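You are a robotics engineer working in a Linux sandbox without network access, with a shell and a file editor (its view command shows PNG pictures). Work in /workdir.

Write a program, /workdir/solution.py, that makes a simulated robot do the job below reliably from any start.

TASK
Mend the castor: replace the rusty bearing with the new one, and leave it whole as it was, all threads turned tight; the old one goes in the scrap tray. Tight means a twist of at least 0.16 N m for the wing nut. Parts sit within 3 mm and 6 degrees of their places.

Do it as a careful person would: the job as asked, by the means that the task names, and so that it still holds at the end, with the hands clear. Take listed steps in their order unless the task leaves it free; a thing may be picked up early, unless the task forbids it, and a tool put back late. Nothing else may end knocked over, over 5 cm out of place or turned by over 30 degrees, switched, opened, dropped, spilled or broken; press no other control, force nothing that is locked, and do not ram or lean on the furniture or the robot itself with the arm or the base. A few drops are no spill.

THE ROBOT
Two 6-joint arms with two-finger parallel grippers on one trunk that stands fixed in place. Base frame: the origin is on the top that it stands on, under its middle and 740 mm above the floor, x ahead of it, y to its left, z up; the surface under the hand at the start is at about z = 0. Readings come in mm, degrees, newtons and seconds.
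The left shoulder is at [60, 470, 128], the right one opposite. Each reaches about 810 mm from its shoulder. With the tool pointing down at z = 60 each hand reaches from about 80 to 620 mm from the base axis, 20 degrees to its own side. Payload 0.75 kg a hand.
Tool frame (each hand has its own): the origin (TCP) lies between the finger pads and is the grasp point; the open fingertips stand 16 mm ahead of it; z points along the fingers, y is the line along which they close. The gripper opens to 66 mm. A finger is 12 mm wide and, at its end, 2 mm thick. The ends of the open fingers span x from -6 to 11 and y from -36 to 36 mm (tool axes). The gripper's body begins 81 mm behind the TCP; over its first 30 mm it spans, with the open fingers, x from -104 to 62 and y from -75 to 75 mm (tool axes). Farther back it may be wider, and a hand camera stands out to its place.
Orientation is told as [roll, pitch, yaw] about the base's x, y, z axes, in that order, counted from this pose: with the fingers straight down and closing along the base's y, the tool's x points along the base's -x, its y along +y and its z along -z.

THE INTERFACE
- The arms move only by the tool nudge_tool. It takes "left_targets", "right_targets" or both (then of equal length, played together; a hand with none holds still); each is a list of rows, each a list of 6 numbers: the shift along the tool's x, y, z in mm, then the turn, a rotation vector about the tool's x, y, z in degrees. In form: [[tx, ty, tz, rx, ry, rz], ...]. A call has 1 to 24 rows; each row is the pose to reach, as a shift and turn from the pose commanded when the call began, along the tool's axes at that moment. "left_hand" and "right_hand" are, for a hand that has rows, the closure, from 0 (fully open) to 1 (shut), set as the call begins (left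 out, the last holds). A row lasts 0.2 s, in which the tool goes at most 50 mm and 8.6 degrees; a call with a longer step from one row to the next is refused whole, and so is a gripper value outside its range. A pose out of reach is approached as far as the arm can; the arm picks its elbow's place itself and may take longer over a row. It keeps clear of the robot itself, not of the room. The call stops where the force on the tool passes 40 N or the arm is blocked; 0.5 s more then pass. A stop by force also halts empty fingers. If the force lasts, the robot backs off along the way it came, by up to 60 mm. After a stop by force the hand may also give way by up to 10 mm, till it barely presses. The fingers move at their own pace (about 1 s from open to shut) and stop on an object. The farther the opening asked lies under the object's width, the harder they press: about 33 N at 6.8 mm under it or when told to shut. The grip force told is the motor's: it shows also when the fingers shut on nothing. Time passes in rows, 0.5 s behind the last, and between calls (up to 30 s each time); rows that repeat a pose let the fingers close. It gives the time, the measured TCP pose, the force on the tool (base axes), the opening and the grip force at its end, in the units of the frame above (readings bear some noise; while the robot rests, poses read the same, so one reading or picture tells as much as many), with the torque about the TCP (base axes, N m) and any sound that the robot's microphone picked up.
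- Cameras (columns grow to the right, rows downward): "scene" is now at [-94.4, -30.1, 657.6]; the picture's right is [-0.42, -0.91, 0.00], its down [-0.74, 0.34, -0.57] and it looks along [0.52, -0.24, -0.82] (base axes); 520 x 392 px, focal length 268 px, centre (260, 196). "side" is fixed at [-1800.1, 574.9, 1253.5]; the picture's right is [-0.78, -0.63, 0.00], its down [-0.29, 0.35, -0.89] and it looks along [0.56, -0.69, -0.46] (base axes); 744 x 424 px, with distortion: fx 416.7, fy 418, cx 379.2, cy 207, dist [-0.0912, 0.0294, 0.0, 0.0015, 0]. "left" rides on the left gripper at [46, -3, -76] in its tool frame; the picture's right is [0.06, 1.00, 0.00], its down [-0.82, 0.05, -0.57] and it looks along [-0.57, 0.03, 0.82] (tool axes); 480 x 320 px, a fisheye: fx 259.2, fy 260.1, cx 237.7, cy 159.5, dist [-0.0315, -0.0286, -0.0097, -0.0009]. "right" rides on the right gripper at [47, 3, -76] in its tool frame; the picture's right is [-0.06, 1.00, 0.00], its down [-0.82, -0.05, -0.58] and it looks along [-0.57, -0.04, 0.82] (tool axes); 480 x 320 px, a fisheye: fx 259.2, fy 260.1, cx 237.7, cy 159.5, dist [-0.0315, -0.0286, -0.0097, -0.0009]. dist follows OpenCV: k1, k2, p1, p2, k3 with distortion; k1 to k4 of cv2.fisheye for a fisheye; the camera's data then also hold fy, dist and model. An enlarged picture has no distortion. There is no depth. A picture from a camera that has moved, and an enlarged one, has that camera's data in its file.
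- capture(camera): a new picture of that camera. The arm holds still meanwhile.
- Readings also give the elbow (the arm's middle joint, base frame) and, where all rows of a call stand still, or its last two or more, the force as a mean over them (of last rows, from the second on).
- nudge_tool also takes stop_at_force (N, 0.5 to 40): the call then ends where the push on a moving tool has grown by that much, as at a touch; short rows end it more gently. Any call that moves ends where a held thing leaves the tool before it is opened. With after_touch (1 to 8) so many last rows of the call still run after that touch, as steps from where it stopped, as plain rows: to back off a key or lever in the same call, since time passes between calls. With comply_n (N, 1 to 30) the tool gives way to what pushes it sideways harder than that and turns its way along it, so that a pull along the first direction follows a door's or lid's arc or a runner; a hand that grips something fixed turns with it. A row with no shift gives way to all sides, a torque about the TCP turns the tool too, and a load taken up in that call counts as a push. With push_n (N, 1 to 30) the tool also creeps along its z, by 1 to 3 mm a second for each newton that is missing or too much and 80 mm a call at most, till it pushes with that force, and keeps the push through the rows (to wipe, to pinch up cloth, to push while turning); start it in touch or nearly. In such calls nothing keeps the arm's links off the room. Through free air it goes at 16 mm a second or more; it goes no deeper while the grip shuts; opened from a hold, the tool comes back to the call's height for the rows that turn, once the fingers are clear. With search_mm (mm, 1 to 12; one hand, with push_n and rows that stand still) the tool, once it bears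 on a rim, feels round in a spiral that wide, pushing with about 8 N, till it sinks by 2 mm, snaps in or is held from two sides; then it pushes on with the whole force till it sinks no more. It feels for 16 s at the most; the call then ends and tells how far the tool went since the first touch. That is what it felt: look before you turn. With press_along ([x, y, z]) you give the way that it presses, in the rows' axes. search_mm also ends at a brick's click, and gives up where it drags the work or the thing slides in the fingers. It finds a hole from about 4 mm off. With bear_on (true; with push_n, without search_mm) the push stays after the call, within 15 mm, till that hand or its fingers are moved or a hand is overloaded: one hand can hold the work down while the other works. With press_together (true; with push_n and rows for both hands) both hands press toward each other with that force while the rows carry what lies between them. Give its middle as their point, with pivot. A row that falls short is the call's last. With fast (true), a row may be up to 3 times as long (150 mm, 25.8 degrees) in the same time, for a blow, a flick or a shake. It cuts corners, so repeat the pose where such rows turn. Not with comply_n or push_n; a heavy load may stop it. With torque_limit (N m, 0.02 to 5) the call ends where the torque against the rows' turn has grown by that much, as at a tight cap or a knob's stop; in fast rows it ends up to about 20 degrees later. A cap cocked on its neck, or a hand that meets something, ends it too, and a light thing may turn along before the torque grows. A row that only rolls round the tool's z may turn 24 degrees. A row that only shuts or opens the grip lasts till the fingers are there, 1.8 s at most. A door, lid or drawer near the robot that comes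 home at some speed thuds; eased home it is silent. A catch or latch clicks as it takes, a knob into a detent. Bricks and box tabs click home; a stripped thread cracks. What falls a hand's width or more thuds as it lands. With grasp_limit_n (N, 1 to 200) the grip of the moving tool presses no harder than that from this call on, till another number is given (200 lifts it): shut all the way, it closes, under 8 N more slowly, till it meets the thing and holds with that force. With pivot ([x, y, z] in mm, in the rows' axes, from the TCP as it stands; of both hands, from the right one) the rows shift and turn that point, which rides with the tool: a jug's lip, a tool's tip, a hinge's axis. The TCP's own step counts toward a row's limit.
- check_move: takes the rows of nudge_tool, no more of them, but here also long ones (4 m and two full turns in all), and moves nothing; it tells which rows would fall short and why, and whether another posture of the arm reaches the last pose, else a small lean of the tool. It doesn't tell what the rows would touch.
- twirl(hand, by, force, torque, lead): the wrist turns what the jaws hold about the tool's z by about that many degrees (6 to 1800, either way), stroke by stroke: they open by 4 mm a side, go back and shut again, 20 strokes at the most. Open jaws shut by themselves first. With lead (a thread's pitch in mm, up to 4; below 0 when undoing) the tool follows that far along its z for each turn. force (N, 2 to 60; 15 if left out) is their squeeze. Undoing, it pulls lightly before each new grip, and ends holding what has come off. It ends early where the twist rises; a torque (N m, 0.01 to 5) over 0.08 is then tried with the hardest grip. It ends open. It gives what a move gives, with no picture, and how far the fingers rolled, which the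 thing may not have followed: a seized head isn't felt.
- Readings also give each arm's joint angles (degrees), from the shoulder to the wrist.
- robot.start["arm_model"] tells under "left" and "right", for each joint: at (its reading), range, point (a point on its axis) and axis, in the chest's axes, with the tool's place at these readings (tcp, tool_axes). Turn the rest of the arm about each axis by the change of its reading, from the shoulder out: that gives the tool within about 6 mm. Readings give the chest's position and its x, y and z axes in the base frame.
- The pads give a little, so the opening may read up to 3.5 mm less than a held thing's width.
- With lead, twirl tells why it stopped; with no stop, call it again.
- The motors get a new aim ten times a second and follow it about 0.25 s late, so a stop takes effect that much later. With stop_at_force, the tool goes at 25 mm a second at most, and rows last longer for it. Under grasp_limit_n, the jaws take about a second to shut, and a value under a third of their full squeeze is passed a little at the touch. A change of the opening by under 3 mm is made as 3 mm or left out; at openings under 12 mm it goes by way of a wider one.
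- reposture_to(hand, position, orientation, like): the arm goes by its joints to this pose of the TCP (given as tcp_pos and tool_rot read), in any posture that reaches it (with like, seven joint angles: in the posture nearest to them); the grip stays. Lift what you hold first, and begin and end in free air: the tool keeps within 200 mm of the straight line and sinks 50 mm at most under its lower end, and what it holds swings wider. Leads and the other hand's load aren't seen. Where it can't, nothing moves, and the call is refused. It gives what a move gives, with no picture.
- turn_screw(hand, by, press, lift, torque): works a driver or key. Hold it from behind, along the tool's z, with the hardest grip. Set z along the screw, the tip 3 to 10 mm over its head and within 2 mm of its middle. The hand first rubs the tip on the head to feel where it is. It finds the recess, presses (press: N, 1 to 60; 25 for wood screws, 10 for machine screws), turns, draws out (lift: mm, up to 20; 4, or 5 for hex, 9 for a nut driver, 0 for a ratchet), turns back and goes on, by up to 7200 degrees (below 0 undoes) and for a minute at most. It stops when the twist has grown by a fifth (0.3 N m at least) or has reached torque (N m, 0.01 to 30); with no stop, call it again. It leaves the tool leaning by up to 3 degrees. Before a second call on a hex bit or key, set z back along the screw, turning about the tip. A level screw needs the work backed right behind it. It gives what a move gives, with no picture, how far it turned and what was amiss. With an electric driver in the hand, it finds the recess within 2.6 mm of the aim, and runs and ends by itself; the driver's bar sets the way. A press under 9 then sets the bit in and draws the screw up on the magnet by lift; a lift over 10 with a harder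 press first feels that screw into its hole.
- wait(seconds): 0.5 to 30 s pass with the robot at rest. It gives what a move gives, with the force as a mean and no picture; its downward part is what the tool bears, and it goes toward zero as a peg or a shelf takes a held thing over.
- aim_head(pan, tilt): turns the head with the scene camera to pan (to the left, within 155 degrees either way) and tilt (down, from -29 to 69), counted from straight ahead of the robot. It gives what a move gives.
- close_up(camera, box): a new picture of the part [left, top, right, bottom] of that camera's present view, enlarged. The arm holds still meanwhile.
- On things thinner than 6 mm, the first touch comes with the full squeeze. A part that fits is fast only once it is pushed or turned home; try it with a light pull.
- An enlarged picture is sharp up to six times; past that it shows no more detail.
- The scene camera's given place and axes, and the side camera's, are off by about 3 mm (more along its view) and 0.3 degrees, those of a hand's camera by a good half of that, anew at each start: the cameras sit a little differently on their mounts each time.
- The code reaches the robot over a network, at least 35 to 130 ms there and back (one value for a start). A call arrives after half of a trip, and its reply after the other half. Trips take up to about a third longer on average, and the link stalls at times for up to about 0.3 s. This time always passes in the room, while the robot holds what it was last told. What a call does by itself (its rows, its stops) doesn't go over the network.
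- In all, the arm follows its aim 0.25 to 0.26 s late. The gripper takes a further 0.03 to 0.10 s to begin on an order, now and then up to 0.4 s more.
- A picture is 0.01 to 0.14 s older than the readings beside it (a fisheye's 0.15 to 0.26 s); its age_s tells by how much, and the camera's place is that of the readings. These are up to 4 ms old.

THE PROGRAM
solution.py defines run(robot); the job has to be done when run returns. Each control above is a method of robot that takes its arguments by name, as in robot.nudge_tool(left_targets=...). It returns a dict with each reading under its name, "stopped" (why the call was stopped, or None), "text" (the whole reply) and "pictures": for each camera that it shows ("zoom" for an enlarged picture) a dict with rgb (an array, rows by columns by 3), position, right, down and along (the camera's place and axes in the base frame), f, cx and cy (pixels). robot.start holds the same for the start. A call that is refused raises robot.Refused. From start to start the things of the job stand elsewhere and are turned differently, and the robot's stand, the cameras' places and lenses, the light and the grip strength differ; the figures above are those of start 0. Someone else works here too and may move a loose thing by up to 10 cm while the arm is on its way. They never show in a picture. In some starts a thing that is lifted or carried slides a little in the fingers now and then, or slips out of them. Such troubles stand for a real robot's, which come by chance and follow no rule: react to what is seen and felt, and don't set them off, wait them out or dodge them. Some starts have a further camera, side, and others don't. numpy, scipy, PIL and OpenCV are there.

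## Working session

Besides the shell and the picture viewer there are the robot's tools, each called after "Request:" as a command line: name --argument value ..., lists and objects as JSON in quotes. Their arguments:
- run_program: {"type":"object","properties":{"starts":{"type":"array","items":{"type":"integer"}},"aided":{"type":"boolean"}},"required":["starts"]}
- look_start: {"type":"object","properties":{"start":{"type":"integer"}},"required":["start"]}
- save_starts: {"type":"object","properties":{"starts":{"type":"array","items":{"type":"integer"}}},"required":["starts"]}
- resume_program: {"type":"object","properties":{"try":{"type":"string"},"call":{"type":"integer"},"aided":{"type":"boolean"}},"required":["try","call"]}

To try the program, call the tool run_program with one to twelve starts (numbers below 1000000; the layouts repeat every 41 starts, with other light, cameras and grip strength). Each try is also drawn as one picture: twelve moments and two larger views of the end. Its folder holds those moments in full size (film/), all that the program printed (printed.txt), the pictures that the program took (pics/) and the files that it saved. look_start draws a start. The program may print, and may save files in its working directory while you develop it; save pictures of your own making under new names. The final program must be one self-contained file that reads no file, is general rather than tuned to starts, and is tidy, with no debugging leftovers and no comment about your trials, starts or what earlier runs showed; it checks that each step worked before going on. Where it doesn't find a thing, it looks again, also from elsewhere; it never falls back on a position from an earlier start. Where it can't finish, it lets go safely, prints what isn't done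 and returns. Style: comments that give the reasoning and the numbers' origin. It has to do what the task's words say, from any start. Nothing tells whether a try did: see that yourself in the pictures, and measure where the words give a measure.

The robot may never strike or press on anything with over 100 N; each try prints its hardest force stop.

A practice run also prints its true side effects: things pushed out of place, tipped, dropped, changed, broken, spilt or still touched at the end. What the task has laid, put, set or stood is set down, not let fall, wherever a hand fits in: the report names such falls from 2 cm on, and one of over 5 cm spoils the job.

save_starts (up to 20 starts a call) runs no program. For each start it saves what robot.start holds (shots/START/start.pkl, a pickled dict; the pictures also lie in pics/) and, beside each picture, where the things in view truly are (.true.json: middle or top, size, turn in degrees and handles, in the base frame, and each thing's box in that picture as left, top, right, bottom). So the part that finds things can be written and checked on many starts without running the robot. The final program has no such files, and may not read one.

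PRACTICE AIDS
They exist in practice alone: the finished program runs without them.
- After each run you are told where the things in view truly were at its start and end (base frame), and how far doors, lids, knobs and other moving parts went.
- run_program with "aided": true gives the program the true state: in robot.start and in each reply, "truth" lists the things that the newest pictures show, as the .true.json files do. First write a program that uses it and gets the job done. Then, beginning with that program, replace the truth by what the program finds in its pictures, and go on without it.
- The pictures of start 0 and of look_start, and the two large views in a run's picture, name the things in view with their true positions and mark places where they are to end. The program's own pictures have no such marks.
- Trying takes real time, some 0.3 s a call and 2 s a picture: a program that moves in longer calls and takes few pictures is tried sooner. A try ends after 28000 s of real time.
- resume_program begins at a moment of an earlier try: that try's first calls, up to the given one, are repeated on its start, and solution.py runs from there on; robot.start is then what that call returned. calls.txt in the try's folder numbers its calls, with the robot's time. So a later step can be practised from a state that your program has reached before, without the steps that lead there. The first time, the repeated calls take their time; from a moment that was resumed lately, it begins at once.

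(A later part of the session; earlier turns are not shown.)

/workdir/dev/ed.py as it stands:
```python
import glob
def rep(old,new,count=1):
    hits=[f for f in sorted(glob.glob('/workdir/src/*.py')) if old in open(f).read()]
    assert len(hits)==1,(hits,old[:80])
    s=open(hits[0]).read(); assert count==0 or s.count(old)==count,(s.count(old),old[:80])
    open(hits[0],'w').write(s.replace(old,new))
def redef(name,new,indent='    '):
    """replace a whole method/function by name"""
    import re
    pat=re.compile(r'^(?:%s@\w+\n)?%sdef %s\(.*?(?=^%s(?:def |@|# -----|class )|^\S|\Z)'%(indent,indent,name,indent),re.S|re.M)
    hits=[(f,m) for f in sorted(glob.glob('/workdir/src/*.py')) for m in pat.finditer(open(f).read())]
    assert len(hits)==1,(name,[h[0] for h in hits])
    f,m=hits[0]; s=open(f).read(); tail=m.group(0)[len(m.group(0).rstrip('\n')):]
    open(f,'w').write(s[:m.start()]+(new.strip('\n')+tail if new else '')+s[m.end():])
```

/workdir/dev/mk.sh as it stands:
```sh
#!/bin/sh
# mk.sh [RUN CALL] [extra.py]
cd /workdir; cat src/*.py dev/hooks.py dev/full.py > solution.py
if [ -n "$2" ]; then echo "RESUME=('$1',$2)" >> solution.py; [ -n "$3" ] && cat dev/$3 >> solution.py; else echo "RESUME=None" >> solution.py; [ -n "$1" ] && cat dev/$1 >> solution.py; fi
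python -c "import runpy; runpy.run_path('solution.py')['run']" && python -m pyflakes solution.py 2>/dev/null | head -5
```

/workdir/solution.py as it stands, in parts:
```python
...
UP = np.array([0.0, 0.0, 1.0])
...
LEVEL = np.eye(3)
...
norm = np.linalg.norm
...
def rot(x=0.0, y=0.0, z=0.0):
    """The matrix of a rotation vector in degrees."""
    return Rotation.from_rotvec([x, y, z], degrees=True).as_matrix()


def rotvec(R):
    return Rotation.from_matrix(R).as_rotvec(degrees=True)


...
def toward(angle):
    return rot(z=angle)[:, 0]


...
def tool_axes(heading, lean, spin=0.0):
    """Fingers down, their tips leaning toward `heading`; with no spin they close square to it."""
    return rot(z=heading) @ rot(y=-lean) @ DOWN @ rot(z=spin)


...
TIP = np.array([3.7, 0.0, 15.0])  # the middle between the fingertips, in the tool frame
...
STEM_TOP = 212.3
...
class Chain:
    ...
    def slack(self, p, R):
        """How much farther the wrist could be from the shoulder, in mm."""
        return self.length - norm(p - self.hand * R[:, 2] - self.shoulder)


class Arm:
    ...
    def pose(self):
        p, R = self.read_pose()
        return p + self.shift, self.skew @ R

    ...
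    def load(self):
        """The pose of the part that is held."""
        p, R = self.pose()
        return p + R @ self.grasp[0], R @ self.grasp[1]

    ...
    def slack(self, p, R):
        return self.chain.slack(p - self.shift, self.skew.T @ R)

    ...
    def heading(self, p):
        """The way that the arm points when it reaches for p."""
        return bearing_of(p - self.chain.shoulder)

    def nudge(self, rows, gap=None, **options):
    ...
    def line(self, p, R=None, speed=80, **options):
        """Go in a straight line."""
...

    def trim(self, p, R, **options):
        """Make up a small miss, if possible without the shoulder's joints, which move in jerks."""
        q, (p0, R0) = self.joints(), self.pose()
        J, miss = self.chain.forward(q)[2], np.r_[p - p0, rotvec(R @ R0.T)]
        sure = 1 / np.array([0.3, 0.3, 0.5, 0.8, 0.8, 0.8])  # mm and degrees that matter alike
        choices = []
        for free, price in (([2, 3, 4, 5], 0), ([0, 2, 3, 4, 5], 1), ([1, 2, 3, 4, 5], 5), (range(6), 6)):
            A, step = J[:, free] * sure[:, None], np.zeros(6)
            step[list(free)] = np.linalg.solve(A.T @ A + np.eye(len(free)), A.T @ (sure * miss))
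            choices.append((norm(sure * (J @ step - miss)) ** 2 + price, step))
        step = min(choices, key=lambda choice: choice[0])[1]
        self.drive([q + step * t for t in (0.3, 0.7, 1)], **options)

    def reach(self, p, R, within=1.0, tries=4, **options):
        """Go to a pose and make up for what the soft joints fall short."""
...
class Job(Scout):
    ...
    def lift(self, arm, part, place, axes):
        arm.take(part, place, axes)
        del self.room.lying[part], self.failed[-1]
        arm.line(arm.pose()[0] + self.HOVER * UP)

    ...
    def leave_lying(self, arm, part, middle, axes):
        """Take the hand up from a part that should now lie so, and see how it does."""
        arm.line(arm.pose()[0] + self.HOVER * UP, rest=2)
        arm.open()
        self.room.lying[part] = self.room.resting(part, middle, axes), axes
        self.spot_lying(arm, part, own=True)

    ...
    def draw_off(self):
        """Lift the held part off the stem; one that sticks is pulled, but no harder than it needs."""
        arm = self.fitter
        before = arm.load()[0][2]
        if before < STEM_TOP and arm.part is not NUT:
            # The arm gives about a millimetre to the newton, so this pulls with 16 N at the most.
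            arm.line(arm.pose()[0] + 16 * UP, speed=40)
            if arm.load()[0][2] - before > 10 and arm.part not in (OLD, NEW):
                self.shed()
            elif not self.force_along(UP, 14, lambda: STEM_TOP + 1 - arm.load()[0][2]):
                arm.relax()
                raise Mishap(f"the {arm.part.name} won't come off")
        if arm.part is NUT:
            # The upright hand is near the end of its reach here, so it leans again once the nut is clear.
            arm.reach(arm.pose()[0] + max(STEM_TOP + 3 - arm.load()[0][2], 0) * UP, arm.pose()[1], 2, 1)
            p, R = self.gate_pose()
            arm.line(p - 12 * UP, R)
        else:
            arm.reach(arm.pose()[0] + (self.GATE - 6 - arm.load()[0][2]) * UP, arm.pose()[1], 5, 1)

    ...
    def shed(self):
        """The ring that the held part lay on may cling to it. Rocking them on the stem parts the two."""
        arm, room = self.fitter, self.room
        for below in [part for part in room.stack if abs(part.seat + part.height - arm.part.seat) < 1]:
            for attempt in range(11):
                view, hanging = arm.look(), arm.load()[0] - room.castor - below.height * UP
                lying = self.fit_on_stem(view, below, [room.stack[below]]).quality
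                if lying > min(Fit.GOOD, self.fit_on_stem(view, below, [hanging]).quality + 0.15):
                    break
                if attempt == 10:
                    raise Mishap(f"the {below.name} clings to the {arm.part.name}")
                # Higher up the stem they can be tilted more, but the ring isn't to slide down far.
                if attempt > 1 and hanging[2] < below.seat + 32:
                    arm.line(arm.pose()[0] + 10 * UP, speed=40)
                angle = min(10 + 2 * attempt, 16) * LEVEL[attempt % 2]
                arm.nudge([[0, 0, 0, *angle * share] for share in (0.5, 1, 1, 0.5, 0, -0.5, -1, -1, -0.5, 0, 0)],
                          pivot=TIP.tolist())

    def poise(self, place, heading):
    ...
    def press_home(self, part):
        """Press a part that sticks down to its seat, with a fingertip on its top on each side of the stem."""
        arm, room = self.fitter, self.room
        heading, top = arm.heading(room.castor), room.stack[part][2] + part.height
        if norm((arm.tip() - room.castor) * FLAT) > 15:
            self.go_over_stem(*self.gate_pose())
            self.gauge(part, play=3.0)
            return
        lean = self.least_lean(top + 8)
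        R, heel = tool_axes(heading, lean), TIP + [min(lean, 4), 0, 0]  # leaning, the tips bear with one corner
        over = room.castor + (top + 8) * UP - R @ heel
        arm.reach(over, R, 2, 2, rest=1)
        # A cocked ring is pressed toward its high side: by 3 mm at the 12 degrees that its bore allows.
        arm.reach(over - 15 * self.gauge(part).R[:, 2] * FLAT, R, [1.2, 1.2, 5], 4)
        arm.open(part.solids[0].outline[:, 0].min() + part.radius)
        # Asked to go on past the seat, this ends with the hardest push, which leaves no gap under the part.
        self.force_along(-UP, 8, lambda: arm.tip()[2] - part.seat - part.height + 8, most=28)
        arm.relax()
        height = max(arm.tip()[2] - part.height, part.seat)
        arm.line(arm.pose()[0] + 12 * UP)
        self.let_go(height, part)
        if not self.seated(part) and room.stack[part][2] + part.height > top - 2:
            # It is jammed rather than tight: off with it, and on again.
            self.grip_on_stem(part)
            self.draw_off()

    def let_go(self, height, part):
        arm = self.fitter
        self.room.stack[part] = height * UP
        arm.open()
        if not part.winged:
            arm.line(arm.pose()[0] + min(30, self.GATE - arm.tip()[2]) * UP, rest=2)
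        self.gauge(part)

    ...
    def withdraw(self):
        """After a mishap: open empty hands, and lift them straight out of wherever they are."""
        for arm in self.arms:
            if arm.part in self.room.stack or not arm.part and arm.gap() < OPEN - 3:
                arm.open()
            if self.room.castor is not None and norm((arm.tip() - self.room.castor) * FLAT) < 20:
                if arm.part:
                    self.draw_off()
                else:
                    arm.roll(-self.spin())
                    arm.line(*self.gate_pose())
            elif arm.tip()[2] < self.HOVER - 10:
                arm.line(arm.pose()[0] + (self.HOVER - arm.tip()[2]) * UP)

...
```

View /tmp/a.png

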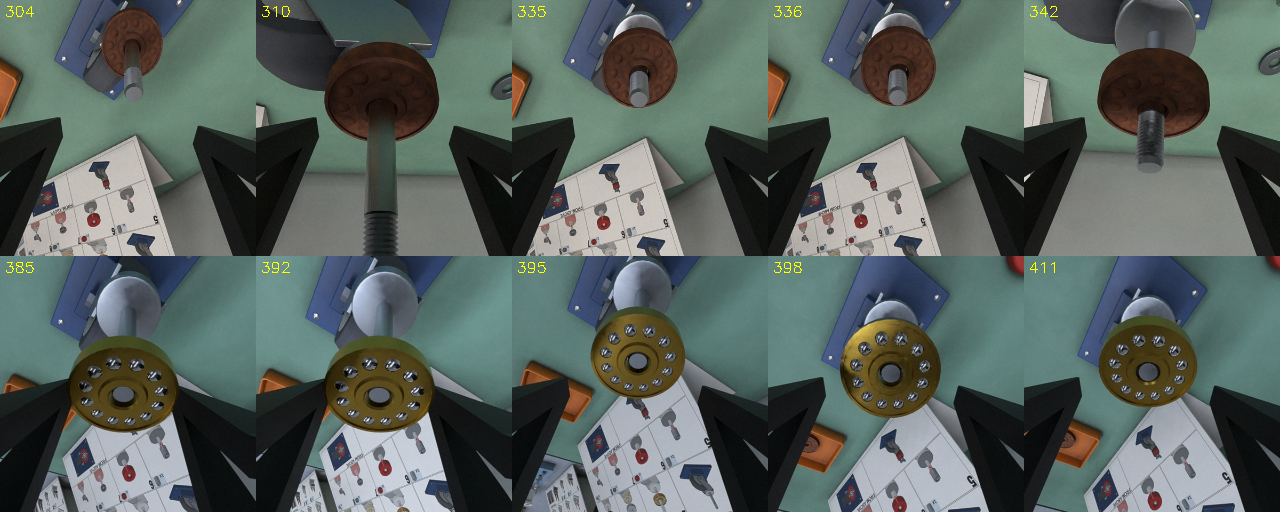

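```bash
cd /workdir/dev; grep -n "pose()\[0\] + .*UP" ../src/*.py; cat > /tmp/e.py <<'E'
from ed import *
rep('''    def trim(self, p, R, **options):
''','''    def rise(self, height, **options):
        """Go straight up. Where that would lead out of reach, the hand also leans farther, about its fingertips."""
        tip, R = self.tip() + height * UP, self.pose()[1]
        leaning = (rot(*more * toward(self.heading(tip) - 90)) @ R for more in range(0, 30, 2))
        R = next((axes for axes in leaning if self.slack(tip - axes @ TIP, axes) > 4), R)
        self.line(tip - R @ TIP, R, **options)

    def trim(self, p, R, **options):
''')
rep("arm.line(arm.pose()[0] + self.HOVER * UP)","arm.rise(self.HOVER)")
rep("arm.line(arm.pose()[0] + self.HOVER * UP, rest=2)","arm.rise(self.HOVER, rest=2)",2)
rep("arm.line(arm.pose()[0] + 16 * UP, speed=40)","arm.rise(16, speed=40)")
rep("arm.line(arm.pose()[0] + 10 * UP, speed=40)","arm.rise(10, speed=40)")
rep("arm.line(arm.pose()[0] + 12 * UP)","arm.rise(12)")
rep("arm.line(arm.pose()[0] + min(30, self.GATE - arm.tip()[2]) * UP, rest=2)","arm.rise(min(30, self.GATE - arm.tip()[2]), rest=2)")
rep("arm.line(arm.pose()[0] + (self.HOVER - arm.tip()[2]) * UP)","arm.rise(self.HOVER - arm.tip()[2])")
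rep("arm.reach(arm.pose()[0] + max(STEM_TOP + 3 - arm.load()[0][2], 0) * UP, arm.pose()[1], 2, 1)",
    "arm.rise(max(STEM_TOP + 3 - arm.load()[0][2], 0))")
rep("arm.reach(arm.pose()[0] + (self.GATE - 6 - arm.load()[0][2]) * UP, arm.pose()[1], 5, 1)",
    "arm.rise(self.GATE - 6 - arm.load()[0][2])")
rep('''                angle = min(10 + 2 * attempt, 16) * LEVEL[attempt % 2]
                arm.nudge([[0, 0, 0, *angle * share] for share in (0.5, 1, 1, 0.5, 0, -0.5, -1, -1, -0.5, 0, 0)],
                          pivot=TIP.tolist())
''','''                angle, R = min(10 + 2 * attempt, 16) * LEVEL[attempt % 2], arm.pose()[1]
                arm.nudge([[0, 0, 0, *angle * share] for share in (-0.5, -1, -1, -0.5, 0, 0.5, 1, 1, 0.5, 0, 0)],
                          pivot=TIP.tolist())
                # Tilting toward upright can be out of reach: that comes last, since the call then ends there.
                if norm(rotvec(R @ arm.pose()[1].T)) > 4:
                    arm.line(arm.tip() - R @ TIP, R)
''')
E
PYTHONPATH=$PYTHONPATH:. python /tmp/e.py; cd /workdir; grep -n "pose()\[0\] + .*UP" src/*.py; cat src/*.py > solution.py; python /tmp/lint.py; awk 'length>120' solution.py | wc -l
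python - <<'E'
import runpy,numpy as np
g=runpy.run_path('/workdir/solution.py'); rot,tool_axes,toward,rotvec=g['rot'],g['tool_axes'],g['toward'],g['rotvec']
print(np.abs(rot(*7*toward(33-90))@tool_axes(33,5)-tool_axes(33,12)).max())
print(np.abs(tool_axes(33,12)@rot(y=7)-tool_axes(33,5)).max())
E
cat dev/full.py
```

```text
../src/f_job.py:160:        arm.line(arm.pose()[0] + self.HOVER * UP)
../src/f_job.py:184:        arm.line(arm.pose()[0] + self.HOVER * UP, rest=2)
../src/f_job.py:280:        arm.line(arm.pose()[0] + self.HOVER * UP, rest=2)
../src/f_job.py:434:            arm.line(arm.pose()[0] + 16 * UP, speed=40)
../src/f_job.py:442:            arm.reach(arm.pose()[0] + max(STEM_TOP + 3 - arm.load()[0][2], 0) * UP, arm.pose()[1], 2, 1)
../src/f_job.py:446:            arm.reach(arm.pose()[0] + (self.GATE - 6 - arm.load()[0][2]) * UP, arm.pose()[1], 5, 1)
../src/f_job.py:475:                    arm.line(arm.pose()[0] + 10 * UP, speed=40)
../src/f_job.py:576:        arm.line(arm.pose()[0] + 12 * UP)
../src/f_job.py:588:            arm.line(arm.pose()[0] + min(30, self.GATE - arm.tip()[2]) * UP, rest=2)
../src/f_job.py:761:                arm.line(arm.pose()[0] + (self.HOVER - arm.tip()[2]) * UP)
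never used run
never used __call__
never used run
attrs never read set()
blank runs []
0
2.220446049250313e-16
4.440892098500626e-16
import io
class Pk(pickle.Pickler):
    def persistent_id(s,o): return ('part',o.name) if isinstance(o,Part) else ('robot',) if o is ROBOT[0] else None
class Upk(pickle.Unpickler):
    def persistent_load(s,i): return ROBOT[0] if i[0]=='robot' else [p for p in [OLD,NEW]+KEPT if p.name==i[1]][0]
ROBOT=[None]; CK={}
def state_of(J):
    A=lambda a:{k:v for k,v in vars(a).items() if k not in('link','chain')}
    d=dict(arms=[A(a) for a in J.arms],room={k:v for k,v in vars(J.room).items() if not k.startswith('to_')},maps=MAPS[-2:],maps2={k:getattr(v,'m',None) for k,v in vars(J.room).items() if k.startswith('to_')},hues=J.link.mat_hues,state={k:v for k,v in J.link.state.items() if k not in('pictures',)},
           job={k:v for k,v in vars(J).items() if k not in('link','room','arms','fitter')},fitter=J.fitter and J.fitter.side,truth=TRUTH)
    b=io.BytesIO(); Pk(b).dump(d); return b.getvalue()
MAPS=[]
_dist=Chart.distances
def _d(s,mask): MAPS.append((s.low,s.cell,np.packbits(mask),mask.shape)); f=_dist(s,mask); f.m=MAPS[-1]; return f
Chart.distances=_d
def restore(robot,run,n):
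    d=Upk(io.BytesIO(pickle.load(open(glob.glob('/workdir/runs/%s*/ck.pkl'%run)[0],'rb'))[n])).load()
    import types
    st={**d['state'],**robot.start}; st['arm_model']=d['state']['arm_model']; J=Job(types.SimpleNamespace(start={**st,**{k:d['state'][k] for k in('chest position','chest axes')}})); J.link.robot=robot; J.link.mat_hues=d['hues']
    for a,x in zip(J.arms,d['arms']): vars(a).update(x)
    vars(J.room).update(d['room']); vars(J).update(d['job']); J.fitter=d['fitter'] and [a for a in J.arms if a.side==d['fitter']][0]; TRUTH.update(d['truth'])
    for k,x in (d.get('maps2') or dict(zip(('to_clutter','to_bulk'),d['maps']))).items():
        if x: l,c,m,sh=x; setattr(J.room,k,Chart.distances(types.SimpleNamespace(low=l,cell=c),np.unpackbits(m)[:sh[0]*sh[1]].reshape(sh)>0))
    NCALL[0]=n; return J
_adv=Job.advance
def _a(J,part,goal):
    CK[NCALL[0]]=state_of(J); where='held' if J.holder(part) else 'stem' if part in J.room.stack else 'lying' if part in J.room.lying else 'lost'
    note('== STEP',part.name,where,'->',goal,'t %.0f'%J.link.state['clock'],'cpu %.0f'%time.process_time()); return _adv(J,part,goal)
Job.advance=_a
_mi=Mishap.__init__
def _m(s,*a): _mi(s,*a); note('!! MISHAP',*a,callers(2,4))
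Mishap.__init__=_m
def run(robot):
    ROBOT[0]=robot; t0=time.time(); J=None
    for t in robot.start.get('truth',[]): TRUTH[t['name']]=t
    try:
        J=restore(robot,*RESUME) if RESUME else Job(robot)
        main(J)
    except Exception: traceback.print_exc(file=sys.stdout,limit=-4)
    if J: print('left',[(p.name,g) for p,g in J.steps[:1]],'calls',NCALL[0],'pics',len(LOG),'real %.0f'%(time.time()-t0),'cpu %.0f'%time.process_time())
    save(); pickle.dump(CK,open('ck.pkl','wb'))
def main(J): J.carry_out()
```

```bash
cd /workdir; cp -r src dev/src_bak11; sh dev/mk.sh; tail -2 solution.py
```

```text
def main(J): J.carry_out()
RESUME=None
```

Request:
run_program --starts '[361,362,363,364,365,366,367,368,402,397]' --aided true

```text
start 361: the program ran to its end; ended at 1192 s after 739 calls; force stops 0; side effects: none; picture: runs/085_start361/film.png
truly, at the start (base frame, mm): new bearing middle [217.0, -128.0, 5.0], turned 154.0 degrees; top race middle [350.0, -30.0, 141.0], turned -90.0 degrees; dust cover middle [350.0, -30.0, 151.0], turned -90.0 degrees; red bumper middle [350.0, -30.0, 168.0], turned -90.0 degrees; thick washer middle [350.0, -30.0, 190.0], turned -90.0 degrees; wing nut middle [350.0, -30.0, 206.0], turned -90.0 degrees; rusty bearing middle [350.0, -30.0, 133.0], turned -90.0 degrees; castor scrap top [280.0, -271.0, 4.0], turned -34.0 degrees; figure nine tile middle [320.0, 485.0, 29.0], turned -90.0 degrees; letter o tile middle [320.0, 415.0, 29.0], turned -90.0 degrees; letter y tile middle [235.0, 485.0, 29.0], turned -90.0 degrees; letter i tile middle [320.0, 555.0, 29.0], turned -90.0 degrees; rupee tile middle [235.0, 415.0, 29.0], turned -90.0 degrees; figure one tile middle [405.0, 485.0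, 29.0], turned -90.0 degrees; letter p tile middle [235.0, 555.0, 29.0], turned -90.0 degrees; tile stand middle [320.0, 485.0, 8.0], turned -90.0 degrees
truly, at the end (base frame, mm): new bearing middle [350.0, -29.0, 133.0], turned 145.0 degrees; top race middle [350.0, -30.0, 141.0], turned -81.0 degrees; dust cover middle [350.0, -31.0, 151.0], turned -91.0 degrees; red bumper middle [350.0, -29.0, 168.0], turned -49.0 degrees; thick washer middle [350.0, -31.0, 190.0], turned -88.0 degrees; wing nut middle [350.0, -30.0, 206.0], turned 57.0 degrees; rusty bearing middle [281.0, -268.0, 9.0], turned -21.0 degrees; castor scrap top [277.0, -265.0, 4.0], turned -34.0 degrees; rupee tile middle [235.0, 415.0, 29.0], turned -90.0 degrees; letter o tile middle [320.0, 415.0, 29.0], turned -90.0 degrees; letter y tile middle [235.0, 485.0, 29.0], turned -90.0 degrees; figure nine tile middle [320.0, 485.0, 29.0], turned -90.0 degrees; scrap tray middle [277.0, -265.0, 14.0], turned -34.0 degrees; tile stand middle [320.0, 485.0, 8.0], turned -90.0 degrees; letter p tile middle [235.0, 555.0, 29.0], turned -90.0 degrees; letter i tile middle [320.0, 555.0, 29.0], turned -90.0 degrees
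Putting the wing nut aside: the wing nut has left the fingers
The castor is mended, and the rusty bearing lies in the scrap tray.
left [] calls 739 pics 124 real 1335 cpu 46

start 362: the program ran to its end; ended at 1143 s after 739 calls; force stops 0; side effects: none; picture: runs/085_start362/film.png
truly, at the start (base frame, mm): new bearing middle [199.0, -21.0, 5.0], turned -154.0 degrees; top race middle [350.0, 70.0, 141.0], turned -90.0 degrees; dust cover middle [350.0, 70.0, 151.0], turned -90.0 degrees; red bumper middle [350.0, 70.0, 168.0], turned -90.0 degrees; thick washer middle [350.0, 70.0, 190.0], turned -90.0 degrees; wing nut middle [350.0, 70.0, 206.0], turned -90.0 degrees; castor scrap top [330.0, -230.0, 4.0], turned -90.0 degrees; valve ball middle [410.0, -650.0, 44.0], turned -90.0 degrees; green pump head middle [277.0, -660.0, 14.0], turned -90.0 degrees; pump spring middle [410.0, -705.0, 34.0], turned -90.0 degrees; scrap tray middle [330.0, -230.0, 14.0], turned -90.0 degrees; screw collar middle [290.0, -745.0, 14.0], turned -90.0 degrees; draining block middle [410.0, -735.0, 20.0], turned -90.0 degrees; pump plunger middle [410.0, -760.0, 41.0], turned -90.0 degrees; leaflet middle [550.0, -227.0, 133.0], turned -98.0 degrees
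truly, at the end (base frame, mm): new bearing middle [350.0, 69.0, 133.0], turned -131.0 degrees; top race middle [350.0, 71.0, 141.0], turned -83.0 degrees; dust cover middle [350.0, 70.0, 151.0], turned -101.0 degrees; red bumper middle [350.0, 70.0, 168.0], turned -93.0 degrees; thick washer middle [350.0, 71.0, 190.0], turned -92.0 degrees; wing nut middle [350.0, 70.0, 206.0], turned 125.0 degrees; rusty bearing middle [330.0, -228.0, 9.0], turned 125.0 degrees; castor scrap top [334.0, -232.0, 4.0], turned -90.0 degrees; rupee tile middle [235.0, 515.0, 29.0], turned -90.0 degrees; letter o tile middle [320.0, 515.0, 29.0], turned -90.0 degrees; letter y tile middle [235.0, 585.0, 29.0], turned -90.0 degrees; figure nine tile middle [320.0, 585.0, 29.0], turned -90.0 degrees; scrap tray middle [334.0, -232.0, 14.0], turned -90.0 degrees; tile stand middle [320.0, 585.0, 8.0], turned -90.0 degrees; figure one tile middle [405.0, 585.0, 29.0], turned -90.0 degrees; letter p tile middle [235.0, 655.0, 29.0], turned -90.0 degrees
Putting the thick washer aside: the thick washer has left the fingers
Putting the steel sleeve aside: the steel sleeve has left the fingers
Putting the dust cover aside: the dust cover has left the fingers
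The castor is mended, and the rusty bearing lies in the scrap tray.
left [] calls 739 pics 136 real 1313 cpu 49

start 363: the program ran to its end; ended at 1203 s after 774 calls; force stops 0; side effects: none; picture: runs/085_start363/film.png
truly, at the start (base frame, mm): new bearing middle [434.0, -119.0, 5.0], turned -35.0 degrees; top race middle [400.0, 70.0, 141.0], turned -90.0 degrees; dust cover middle [400.0, 70.0, 151.0], turned -90.0 degrees; steel sleeve middle [400.0, 70.0, 172.0], turned -90.0 degrees; red bumper middle [400.0, 70.0, 168.0], turned -90.0 degrees; thick washer middle [400.0, 70.0, 190.0], turned -90.0 degrees; wing nut middle [400.0, 70.0, 206.0], turned -90.0 degrees; rusty bearing middle [400.0, 70.0, 133.0], turned -90.0 degrees; castor scrap top [380.0, -230.0, 4.0], turned -90.0 degrees; rupee tile middle [285.0, 515.0, 29.0], turned -90.0 degrees; letter o tile middle [370.0, 515.0, 29.0], turned -90.0 degrees; letter y tile middle [285.0, 585.0, 29.0], turned -90.0 degrees; figure nine tile middle [370.0, 585.0, 29.0], turned -90.0 degrees; tile stand middle [370.0, 585.0, 8.0], turned -90.0 degrees; letter p tile middle [285.0, 655.0, 29.0], turned -90.0 degrees; figure one tile middle [455.0, 585.0, 29.0], turned -90.0 degrees
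truly, at the end (base frame, mm): new bearing middle [400.0, 70.0, 133.0], turned 29.0 degrees; top race middle [400.0, 71.0, 141.0], turned -95.0 degrees; dust cover middle [400.0, 71.0, 151.0], turned -95.0 degrees; steel sleeve middle [399.0, 70.0, 172.0], turned -83.0 degrees; red bumper middle [398.0, 71.0, 168.0], turned -95.0 degrees; thick washer middle [400.0, 70.0, 190.0], turned -85.0 degrees; wing nut middle [400.0, 70.0, 206.0], turned 132.0 degrees; rusty bearing middle [370.0, -234.0, 9.0], turned 175.0 degrees; castor scrap top [375.0, -229.0, 4.0], turned -90.0 degrees; rupee tile middle [285.0, 515.0, 29.0], turned -90.0 degrees; letter o tile middle [370.0, 515.0, 29.0], turned -90.0 degrees; letter y tile middle [285.0, 585.0, 29.0], turned -90.0 degrees; scrap tray middle [375.0, -229.0, 14.0], turned -90.0 degrees; figure nine tile middle [370.0, 585.0, 29.0], turned -90.0 degrees; tile stand middle [370.0, 585.0, 8.0], turned -90.0 degrees; letter p tile middle [285.0, 655.0, 29.0], turned -90.0 degrees
Putting the dust cover aside: the dust cover has left the fingers
Putting the red bumper on the castor: the red bumper has left the fingers
The castor is mended, and the rusty bearing lies in the scrap tray.
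left [] calls 774 pics 138 real 1371 cpu 50

start 364: the program ran to its end; ended at 1180 s after 690 calls; force stops 0; side effects: none; picture: runs/085_start364/film.png
truly, at the start (base frame, mm): new bearing middle [190.0, -96.0, 5.0], turned -14.0 degrees; top race middle [300.0, 70.0, 141.0], turned -90.0 degrees; dust cover middle [300.0, 70.0, 151.0], turned -90.0 degrees; red bumper middle [300.0, 70.0, 168.0], turned -90.0 degrees; thick washer middle [300.0, 70.0, 190.0], turned -90.0 degrees; wing nut middle [300.0, 70.0, 206.0], turned -90.0 degrees; rusty bearing middle [300.0, 70.0, 133.0], turned -90.0 degrees; castor scrap top [280.0, -230.0, 4.0], turned -90.0 degrees; scrap tray middle [280.0, -230.0, 14.0], turned -90.0 degrees; leaflet middle [488.0, -300.0, 133.0], turned -91.0 degrees
truly, at the end (base frame, mm): new bearing middle [300.0, 69.0, 133.0], turned 13.0 degrees; top race middle [300.0, 71.0, 141.0], turned -92.0 degrees; dust cover middle [300.0, 71.0, 151.0], turned -92.0 degrees; red bumper middle [300.0, 71.0, 168.0], turned -92.0 degrees; thick washer middle [300.0, 71.0, 190.0], turned -95.0 degrees; wing nut middle [300.0, 70.0, 206.0], turned 119.0 degrees; rusty bearing middle [278.0, -232.0, 9.0], turned 103.0 degrees; castor scrap top [280.0, -230.0, 4.0], turned -90.0 degrees; letter o tile middle [270.0, 515.0, 29.0], turned -90.0 degrees; rupee tile middle [185.0, 515.0, 29.0], turned -90.0 degrees; scrap tray middle [280.0, -230.0, 14.0], turned -90.0 degrees; leaflet middle [488.0, -300.0, 133.0], turned -91.0 degrees; figure nine tile middle [270.0, 585.0, 29.0], turned -90.0 degrees; letter y tile middle [185.0, 585.0, 29.0], turned -90.0 degrees; tile stand middle [270.0, 585.0, 8.0], turned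 -90.0 degrees; figure one tile middle [355.0, 585.0, 29.0], turned -90.0 degrees
Putting the steel sleeve aside: the steel sleeve isn't where it lay
The castor is mended, and the rusty bearing lies in the scrap tray.
left [] calls 690 pics 126 real 1256 cpu 47

start 365: the program ran to its end; ended at 1193 s after 731 calls; force stops 0; side effects: none; picture: runs/085_start365/film.png
truly, at the start (base frame, mm): new bearing middle [462.0, 69.0, 5.0], turned -108.0 degrees; top race middle [350.0, 70.0, 141.0], turned -90.0 degrees; dust cover middle [350.0, 70.0, 151.0], turned -90.0 degrees; steel sleeve middle [350.0, 70.0, 172.0], turned -90.0 degrees; red bumper middle [350.0, 70.0, 168.0], turned -90.0 degrees; thick washer middle [350.0, 70.0, 190.0], turned -90.0 degrees; wing nut middle [350.0, 70.0, 206.0], turned -90.0 degrees; rusty bearing middle [350.0, 70.0, 133.0], turned -90.0 degrees; castor scrap top [330.0, -230.0, 4.0], turned -90.0 degrees; letter o tile middle [320.0, 515.0, 29.0], turned -90.0 degrees; rupee tile middle [235.0, 515.0, 29.0], turned -90.0 degrees; figure nine tile middle [320.0, 585.0, 29.0], turned -90.0 degrees; letter y tile middle [235.0, 585.0, 29.0], turned -90.0 degrees; figure one tile middle [405.0, 585.0, 29.0], turned -90.0 degrees; tile stand middle [320.0, 585.0, 8.0], turned -90.0 degrees; letter i tile middle [320.0, 655.0, 29.0], turned -90.0 degrees
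truly, at the end (base frame, mm): new bearing middle [350.0, 70.0, 133.0], turned -35.0 degrees; top race middle [349.0, 71.0, 141.0], turned -90.0 degrees; dust cover middle [349.0, 71.0, 151.0], turned -91.0 degrees; red bumper middle [350.0, 71.0, 168.0], turned -91.0 degrees; thick washer middle [349.0, 70.0, 190.0], turned -88.0 degrees; wing nut middle [350.0, 70.0, 206.0], turned 124.0 degrees; rusty bearing middle [328.0, -229.0, 9.0], turned 156.0 degrees; castor scrap top [330.0, -230.0, 4.0], turned -90.0 degrees; rupee tile middle [235.0, 515.0, 29.0], turned -90.0 degrees; letter o tile middle [320.0, 515.0, 29.0], turned -90.0 degrees; letter y tile middle [235.0, 585.0, 29.0], turned -90.0 degrees; scrap tray middle [330.0, -230.0, 14.0], turned -90.0 degrees; figure nine tile middle [320.0, 585.0, 29.0], turned -90.0 degrees; tile stand middle [320.0, 585.0, 8.0], turned -90.0 degrees; figure one tile middle [405.0, 585.0, 29.0], turned -90.0 degrees; letter p tile middle [235.0, 655.0, 29.0], turned -90.0 degrees
Putting the wing nut aside: the place to set it down has changed
The castor is mended, and the rusty bearing lies in the scrap tray.
left [] calls 731 pics 133 real 1375 cpu 48

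start 366: the program ran to its end; ended at 1143 s after 723 calls; force stops 0; side effects: none; picture: runs/085_start366/film.png
truly, at the start (base frame, mm): new bearing middle [375.0, -115.0, 5.0], turned -116.0 degrees; top race middle [350.0, 70.0, 141.0], turned -90.0 degrees; dust cover middle [350.0, 70.0, 151.0], turned -90.0 degrees; steel sleeve middle [350.0, 70.0, 172.0], turned -90.0 degrees; red bumper middle [350.0, 70.0, 168.0], turned -90.0 degrees; thick washer middle [350.0, 70.0, 190.0], turned -90.0 degrees; wing nut middle [350.0, 70.0, 206.0], turned -90.0 degrees; rusty bearing middle [350.0, 70.0, 133.0], turned -90.0 degrees; castor scrap top [239.0, -205.0, 4.0], turned -104.0 degrees; letter o tile middle [320.0, 515.0, 29.0], turned -90.0 degrees; rupee tile middle [235.0, 515.0, 29.0], turned -90.0 degrees; figure nine tile middle [320.0, 585.0, 29.0], turned -90.0 degrees; letter y tile middle [235.0, 585.0, 29.0], turned -90.0 degrees; figure one tile middle [405.0, 585.0, 29.0], turned -90.0 degrees; tile stand middle [320.0, 585.0, 8.0], turned -90.0 degrees; letter i tile middle [320.0, 655.0, 29.0], turned -90.0 degrees
truly, at the end (base frame, mm): top race middle [350.0, 71.0, 141.0], turned -75.0 degrees; dust cover middle [350.0, 71.0, 151.0], turned -75.0 degrees; steel sleeve middle [350.0, 70.0, 172.0], turned -82.0 degrees; red bumper middle [350.0, 70.0, 168.0], turned -90.0 degrees; thick washer middle [350.0, 71.0, 190.0], turned -96.0 degrees; wing nut middle [350.0, 70.0, 206.0], turned 121.0 degrees; rusty bearing middle [239.0, -207.0, 9.0], turned -163.0 degrees; castor scrap top [239.0, -205.0, 4.0], turned -104.0 degrees; rupee tile middle [235.0, 515.0, 29.0], turned -90.0 degrees; letter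 o tile middle [320.0, 515.0, 29.0], turned -90.0 degrees; letter y tile middle [235.0, 585.0, 29.0], turned -90.0 degrees; scrap tray middle [239.0, -205.0, 14.0], turned -104.0 degrees; figure nine tile middle [320.0, 585.0, 29.0], turned -90.0 degrees; tile stand middle [320.0, 585.0, 8.0], turned -90.0 degrees; figure one tile middle [405.0, 585.0, 29.0], turned -90.0 degrees; letter p tile middle [235.0, 655.0, 29.0], turned -90.0 degrees
The castor is mended, and the rusty bearing lies in the scrap tray.
left [] calls 723 pics 133 real 1255 cpu 45

start 367: the program ran to its end; ended at 1174 s after 703 calls; force stops 0; side effects: none; picture: runs/085_start367/film.png
truly, at the start (base frame, mm): new bearing middle [162.0, -35.0, 5.0], turned 15.0 degrees; top race middle [350.0, 70.0, 141.0], turned -90.0 degrees; dust cover middle [350.0, 70.0, 151.0], turned -90.0 degrees; steel sleeve middle [350.0, 70.0, 172.0], turned -90.0 degrees; red bumper middle [350.0, 70.0, 168.0], turned -90.0 degrees; thick washer middle [350.0, 70.0, 190.0], turned -90.0 degrees; wing nut middle [350.0, 70.0, 206.0], turned -90.0 degrees; rusty bearing middle [350.0, 70.0, 133.0], turned -90.0 degrees; castor scrap top [330.0, -230.0, 4.0], turned -90.0 degrees; letter o tile middle [320.0, 515.0, 29.0], turned -90.0 degrees; rupee tile middle [235.0, 515.0, 29.0], turned -90.0 degrees; figure nine tile middle [320.0, 585.0, 29.0], turned -90.0 degrees; letter y tile middle [235.0, 585.0, 29.0], turned -90.0 degrees; figure one tile middle [405.0, 585.0, 29.0], turned -90.0 degrees; tile stand middle [320.0, 585.0, 8.0], turned -90.0 degrees; letter i tile middle [320.0, 655.0, 29.0], turned -90.0 degrees
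truly, at the end (base frame, mm): new bearing middle [350.0, 69.0, 133.0], turned 49.0 degrees; top race middle [350.0, 71.0, 141.0], turned -91.0 degrees; dust cover middle [350.0, 70.0, 151.0], turned -92.0 degrees; steel sleeve middle [349.0, 70.0, 172.0], turned -76.0 degrees; red bumper middle [349.0, 70.0, 168.0], turned -94.0 degrees; thick washer middle [349.0, 70.0, 190.0], turned -91.0 degrees; wing nut middle [350.0, 70.0, 206.0], turned 122.0 degrees; rusty bearing middle [335.0, -230.0, 9.0], turned -139.0 degrees; castor scrap top [336.0, -230.0, 4.0], turned -90.0 degrees; rupee tile middle [235.0, 515.0, 29.0], turned -90.0 degrees; letter o tile middle [320.0, 515.0, 29.0], turned -90.0 degrees; letter y tile middle [235.0, 585.0, 29.0], turned -90.0 degrees; scrap tray middle [336.0, -230.0, 14.0], turned -90.0 degrees; figure nine tile middle [320.0, 585.0, 29.0], turned -90.0 degrees; tile stand middle [320.0, 585.0, 8.0], turned -90.0 degrees; figure one tile middle [405.0, 585.0, 29.0], turned -90.0 degrees
Putting the red bumper aside: the red bumper has left the fingers
Putting the new bearing on the castor: the new bearing has turned in the fingers
Putting the new bearing on the castor: the new bearing has left the fingers
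The castor is mended, and the rusty bearing lies in the scrap tray.
left [] calls 703 pics 128 real 1314 cpu 61

start 368: the program ran to its end; ended at 1252 s after 799 calls; force stops 0; side effects: none; picture: runs/085_start368/film.png
truly, at the start (base frame, mm): new bearing middle [48.0, -116.0, 5.0], turned 149.0 degrees; top race middle [300.0, 20.0, 141.0], turned -90.0 degrees; dust cover middle [300.0, 20.0, 151.0], turned -90.0 degrees; red bumper middle [300.0, 20.0, 168.0], turned -90.0 degrees; thick washer middle [300.0, 20.0, 190.0], turned -90.0 degrees; wing nut middle [300.0, 20.0, 206.0], turned -90.0 degrees; rusty bearing middle [300.0, 20.0, 133.0], turned -90.0 degrees; castor scrap top [280.0, -280.0, 4.0], turned -90.0 degrees; letter o tile middle [270.0, 465.0, 29.0], turned -90.0 degrees; figure nine tile middle [270.0, 535.0, 29.0], turned -90.0 degrees; figure one tile middle [355.0, 535.0, 29.0], turned -90.0 degrees; leaflet middle [505.0, -167.0, 133.0], turned -85.0 degrees; rupee tile middle [185.0, 465.0, 29.0], turned -90.0 degrees; letter y tile middle [185.0, 535.0, 29.0], turned -90.0 degrees; letter i tile middle [270.0, 605.0, 29.0], turned -90.0 degrees; tile stand middle [270.0, 535.0, 8.0], turned -90.0 degrees
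truly, at the end (base frame, mm): new bearing middle [300.0, 19.0, 133.0], turned 177.0 degrees; top race middle [300.0, 20.0, 141.0], turned -87.0 degrees; dust cover middle [300.0, 20.0, 151.0], turned -84.0 degrees; red bumper middle [299.0, 21.0, 168.0], turned -89.0 degrees; thick washer middle [299.0, 20.0, 190.0], turned -92.0 degrees; wing nut middle [300.0, 20.0, 206.0], turned 116.0 degrees; rusty bearing middle [276.0, -286.0, 9.0], turned -160.0 degrees; castor scrap top [280.0, -280.0, 4.0], turned -90.0 degrees; letter o tile middle [270.0, 465.0, 29.0], turned -90.0 degrees; rupee tile middle [185.0, 465.0, 29.0], turned -90.0 degrees; figure nine tile middle [270.0, 535.0, 29.0], turned -90.0 degrees; letter y tile middle [185.0, 535.0, 29.0], turned -90.0 degrees; scrap tray middle [280.0, -280.0, 14.0], turned -90.0 degrees; tile stand middle [270.0, 535.0, 8.0], turned -90.0 degrees; figure one tile middle [355.0, 535.0, 29.0], turned -90.0 degrees; letter i tile middle [270.0, 605.0, 29.0], turned -90.0 degrees
The castor is mended, and the rusty bearing lies in the scrap tray.
left [] calls 799 pics 142 real 1442 cpu 54

start 402: the program ran to its end; ended at 2009 s after 1143 calls; force stops 0; side effects: castor nut on the floor; picture: runs/085_start402/film.png
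truly, at the start (base frame, mm): new bearing middle [217.0, -128.0, 5.0], turned 154.0 degrees; top race middle [350.0, -30.0, 141.0], turned -90.0 degrees; dust cover middle [350.0, -30.0, 151.0], turned -90.0 degrees; red bumper middle [350.0, -30.0, 168.0], turned -90.0 degrees; thick washer middle [350.0, -30.0, 190.0], turned -90.0 degrees; wing nut middle [350.0, -30.0, 206.0], turned -90.0 degrees; rusty bearing middle [350.0, -30.0, 133.0], turned -90.0 degrees; castor scrap top [280.0, -271.0, 4.0], turned -34.0 degrees; figure nine tile middle [320.0, 485.0, 29.0], turned -90.0 degrees; letter o tile middle [320.0, 415.0, 29.0], turned -90.0 degrees; letter y tile middle [235.0, 485.0, 29.0], turned -90.0 degrees; letter i tile middle [320.0, 555.0, 29.0], turned -90.0 degrees; rupee tile middle [235.0, 415.0, 29.0], turned -90.0 degrees; figure one tile middle [405.0, 485.0, 29.0], turned -90.0 degrees; letter p tile middle [235.0, 555.0, 29.0], turned -90.0 degrees; tile stand middle [320.0, 485.0, 8.0], turned -90.0 degrees
truly, at the end (base frame, mm): new bearing middle [351.0, -29.0, 133.0], turned 145.0 degrees; top race middle [350.0, -30.0, 141.0], turned -97.0 degrees; dust cover middle [351.0, -29.0, 151.0], turned -82.0 degrees; steel sleeve middle [350.0, -29.0, 172.0], turned -82.0 degrees; red bumper middle [350.0, -30.0, 168.0], turned -88.0 degrees; thick washer middle [350.0, -30.0, 190.0], turned -123.0 degrees; wing nut middle [-64.0, 312.0, -728.0], turned 130.0 degrees; rusty bearing middle [278.0, -269.0, 9.0], turned -32.0 degrees; castor scrap top [275.0, -267.0, 4.0], turned -34.0 degrees; rupee tile middle [235.0, 415.0, 29.0], turned -90.0 degrees; letter o tile middle [320.0, 415.0, 29.0], turned -90.0 degrees; letter y tile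 middle [235.0, 485.0, 29.0], turned -90.0 degrees; figure nine tile middle [320.0, 485.0, 29.0], turned -90.0 degrees; scrap tray middle [275.0, -267.0, 14.0], turned -34.0 degrees; letter p tile middle [235.0, 555.0, 29.0], turned -90.0 degrees; tile stand middle [320.0, 485.0, 8.0], turned -90.0 degrees
Putting the thick washer aside: the thick washer has left the fingers
Putting the thick washer aside: the thick washer isn't on the stem
Putting the red bumper on the castor: the red bumper can't be lined up
Putting the red bumper on the castor: the castor doesn't look as it should
Putting the thick washer on the castor: no hand can get at the thick washer
Putting the thick washer on the castor: the thick washer isn't on the stem
Putting the thick washer on the castor: the thick washer isn't on the stem
Putting the thick washer on the castor: the thick washer has turned in the fingers
Putting the thick washer on the castor: the thick washer isn't on the stem
Putting the wing nut on the castor: the wing nut has turned in the fingers
Putting the wing nut on the castor: the place to set it down has changed
Putting the wing nut on the castor: the place to set it down has changed
Putting the wing nut on the castor: the wing nut can't be lined up
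Putting the wing nut on the castor: the wing nut has turned in the fingers
Putting the wing nut on the castor: the wing nut has turned in the fingers
Putting the wing nut on the castor: a pose is out of reach
Putting the wing nut on the castor: the wing nut doesn't go on
Putting the wing nut on the castor: the wing nut has turned in the fingers
Putting the wing nut on the castor: the place to set it down has changed
Putting the wing nut on the castor: the place to set it down has changed
Putting the wing nut on the castor: the place to set it down has changed
Putting the wing nut on the castor: the place to set it down has changed
Putting the wing nut on the castor: the place to set it down has changed
Giving up: Putting the wing nut on the castor: the place to set it down has changed.
Not done: putting the wing nut on the castor
Not done: tightening the wing nut
left [('wing nut', 'on the castor')] calls 1143 pics 317 real 2348 cpu 326

start 397: the program ran to its end; ended at 1214 s after 723 calls; force stops 0; side effects: none; picture: runs/085_start397/film.png
truly, at the start (base frame, mm): new bearing middle [295.0, -66.0, 5.0], turned 89.0 degrees; top race middle [400.0, 70.0, 141.0], turned -90.0 degrees; dust cover middle [400.0, 70.0, 151.0], turned -90.0 degrees; steel sleeve middle [400.0, 70.0, 172.0], turned -90.0 degrees; red bumper middle [400.0, 70.0, 168.0], turned -90.0 degrees; thick washer middle [400.0, 70.0, 190.0], turned -90.0 degrees; wing nut middle [400.0, 70.0, 206.0], turned -90.0 degrees; rusty bearing middle [400.0, 70.0, 133.0], turned -90.0 degrees; castor scrap top [380.0, -230.0, 4.0], turned -90.0 degrees; rupee tile middle [285.0, 515.0, 29.0], turned -90.0 degrees; letter o tile middle [370.0, 515.0, 29.0], turned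 -90.0 degrees; letter y tile middle [285.0, 585.0, 29.0], turned -90.0 degrees; figure nine tile middle [370.0, 585.0, 29.0], turned -90.0 degrees; tile stand middle [370.0, 585.0, 8.0], turned -90.0 degrees; letter p tile middle [285.0, 655.0, 29.0], turned -90.0 degrees; figure one tile middle [455.0, 585.0, 29.0], turned -90.0 degrees
truly, at the end (base frame, mm): new bearing middle [400.0, 69.0, 133.0], turned 115.0 degrees; top race middle [400.0, 70.0, 141.0], turned -91.0 degrees; dust cover middle [400.0, 71.0, 151.0], turned -91.0 degrees; steel sleeve middle [400.0, 70.0, 172.0], turned -95.0 degrees; red bumper middle [399.0, 70.0, 168.0], turned -91.0 degrees; thick washer middle [400.0, 70.0, 190.0], turned -83.0 degrees; wing nut middle [400.0, 70.0, 206.0], turned -47.0 degrees; rusty bearing middle [375.0, -207.0, 9.0], turned -151.0 degrees; castor scrap top [374.0, -229.0, 4.0], turned -90.0 degrees; rupee tile middle [285.0, 515.0, 29.0], turned -90.0 degrees; letter o tile middle [370.0, 515.0, 29.0], turned -90.0 degrees; letter y tile middle [285.0, 585.0, 29.0], turned -90.0 degrees; scrap tray middle [374.0, -229.0, 14.0], turned -90.0 degrees; figure nine tile middle [370.0, 585.0, 29.0], turned -90.0 degrees; tile stand middle [370.0, 585.0, 8.0], turned -90.0 degrees; letter p tile middle [285.0, 655.0, 29.0], turned -90.0 degrees
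Putting the rusty bearing in the scrap tray: the rusty bearing has moved
Putting the new bearing on the castor: the new bearing has left the fingers
The castor is mended, and the rusty bearing lies in the scrap tray.
left [] calls 723 pics 127 real 1283 cpu 52
```

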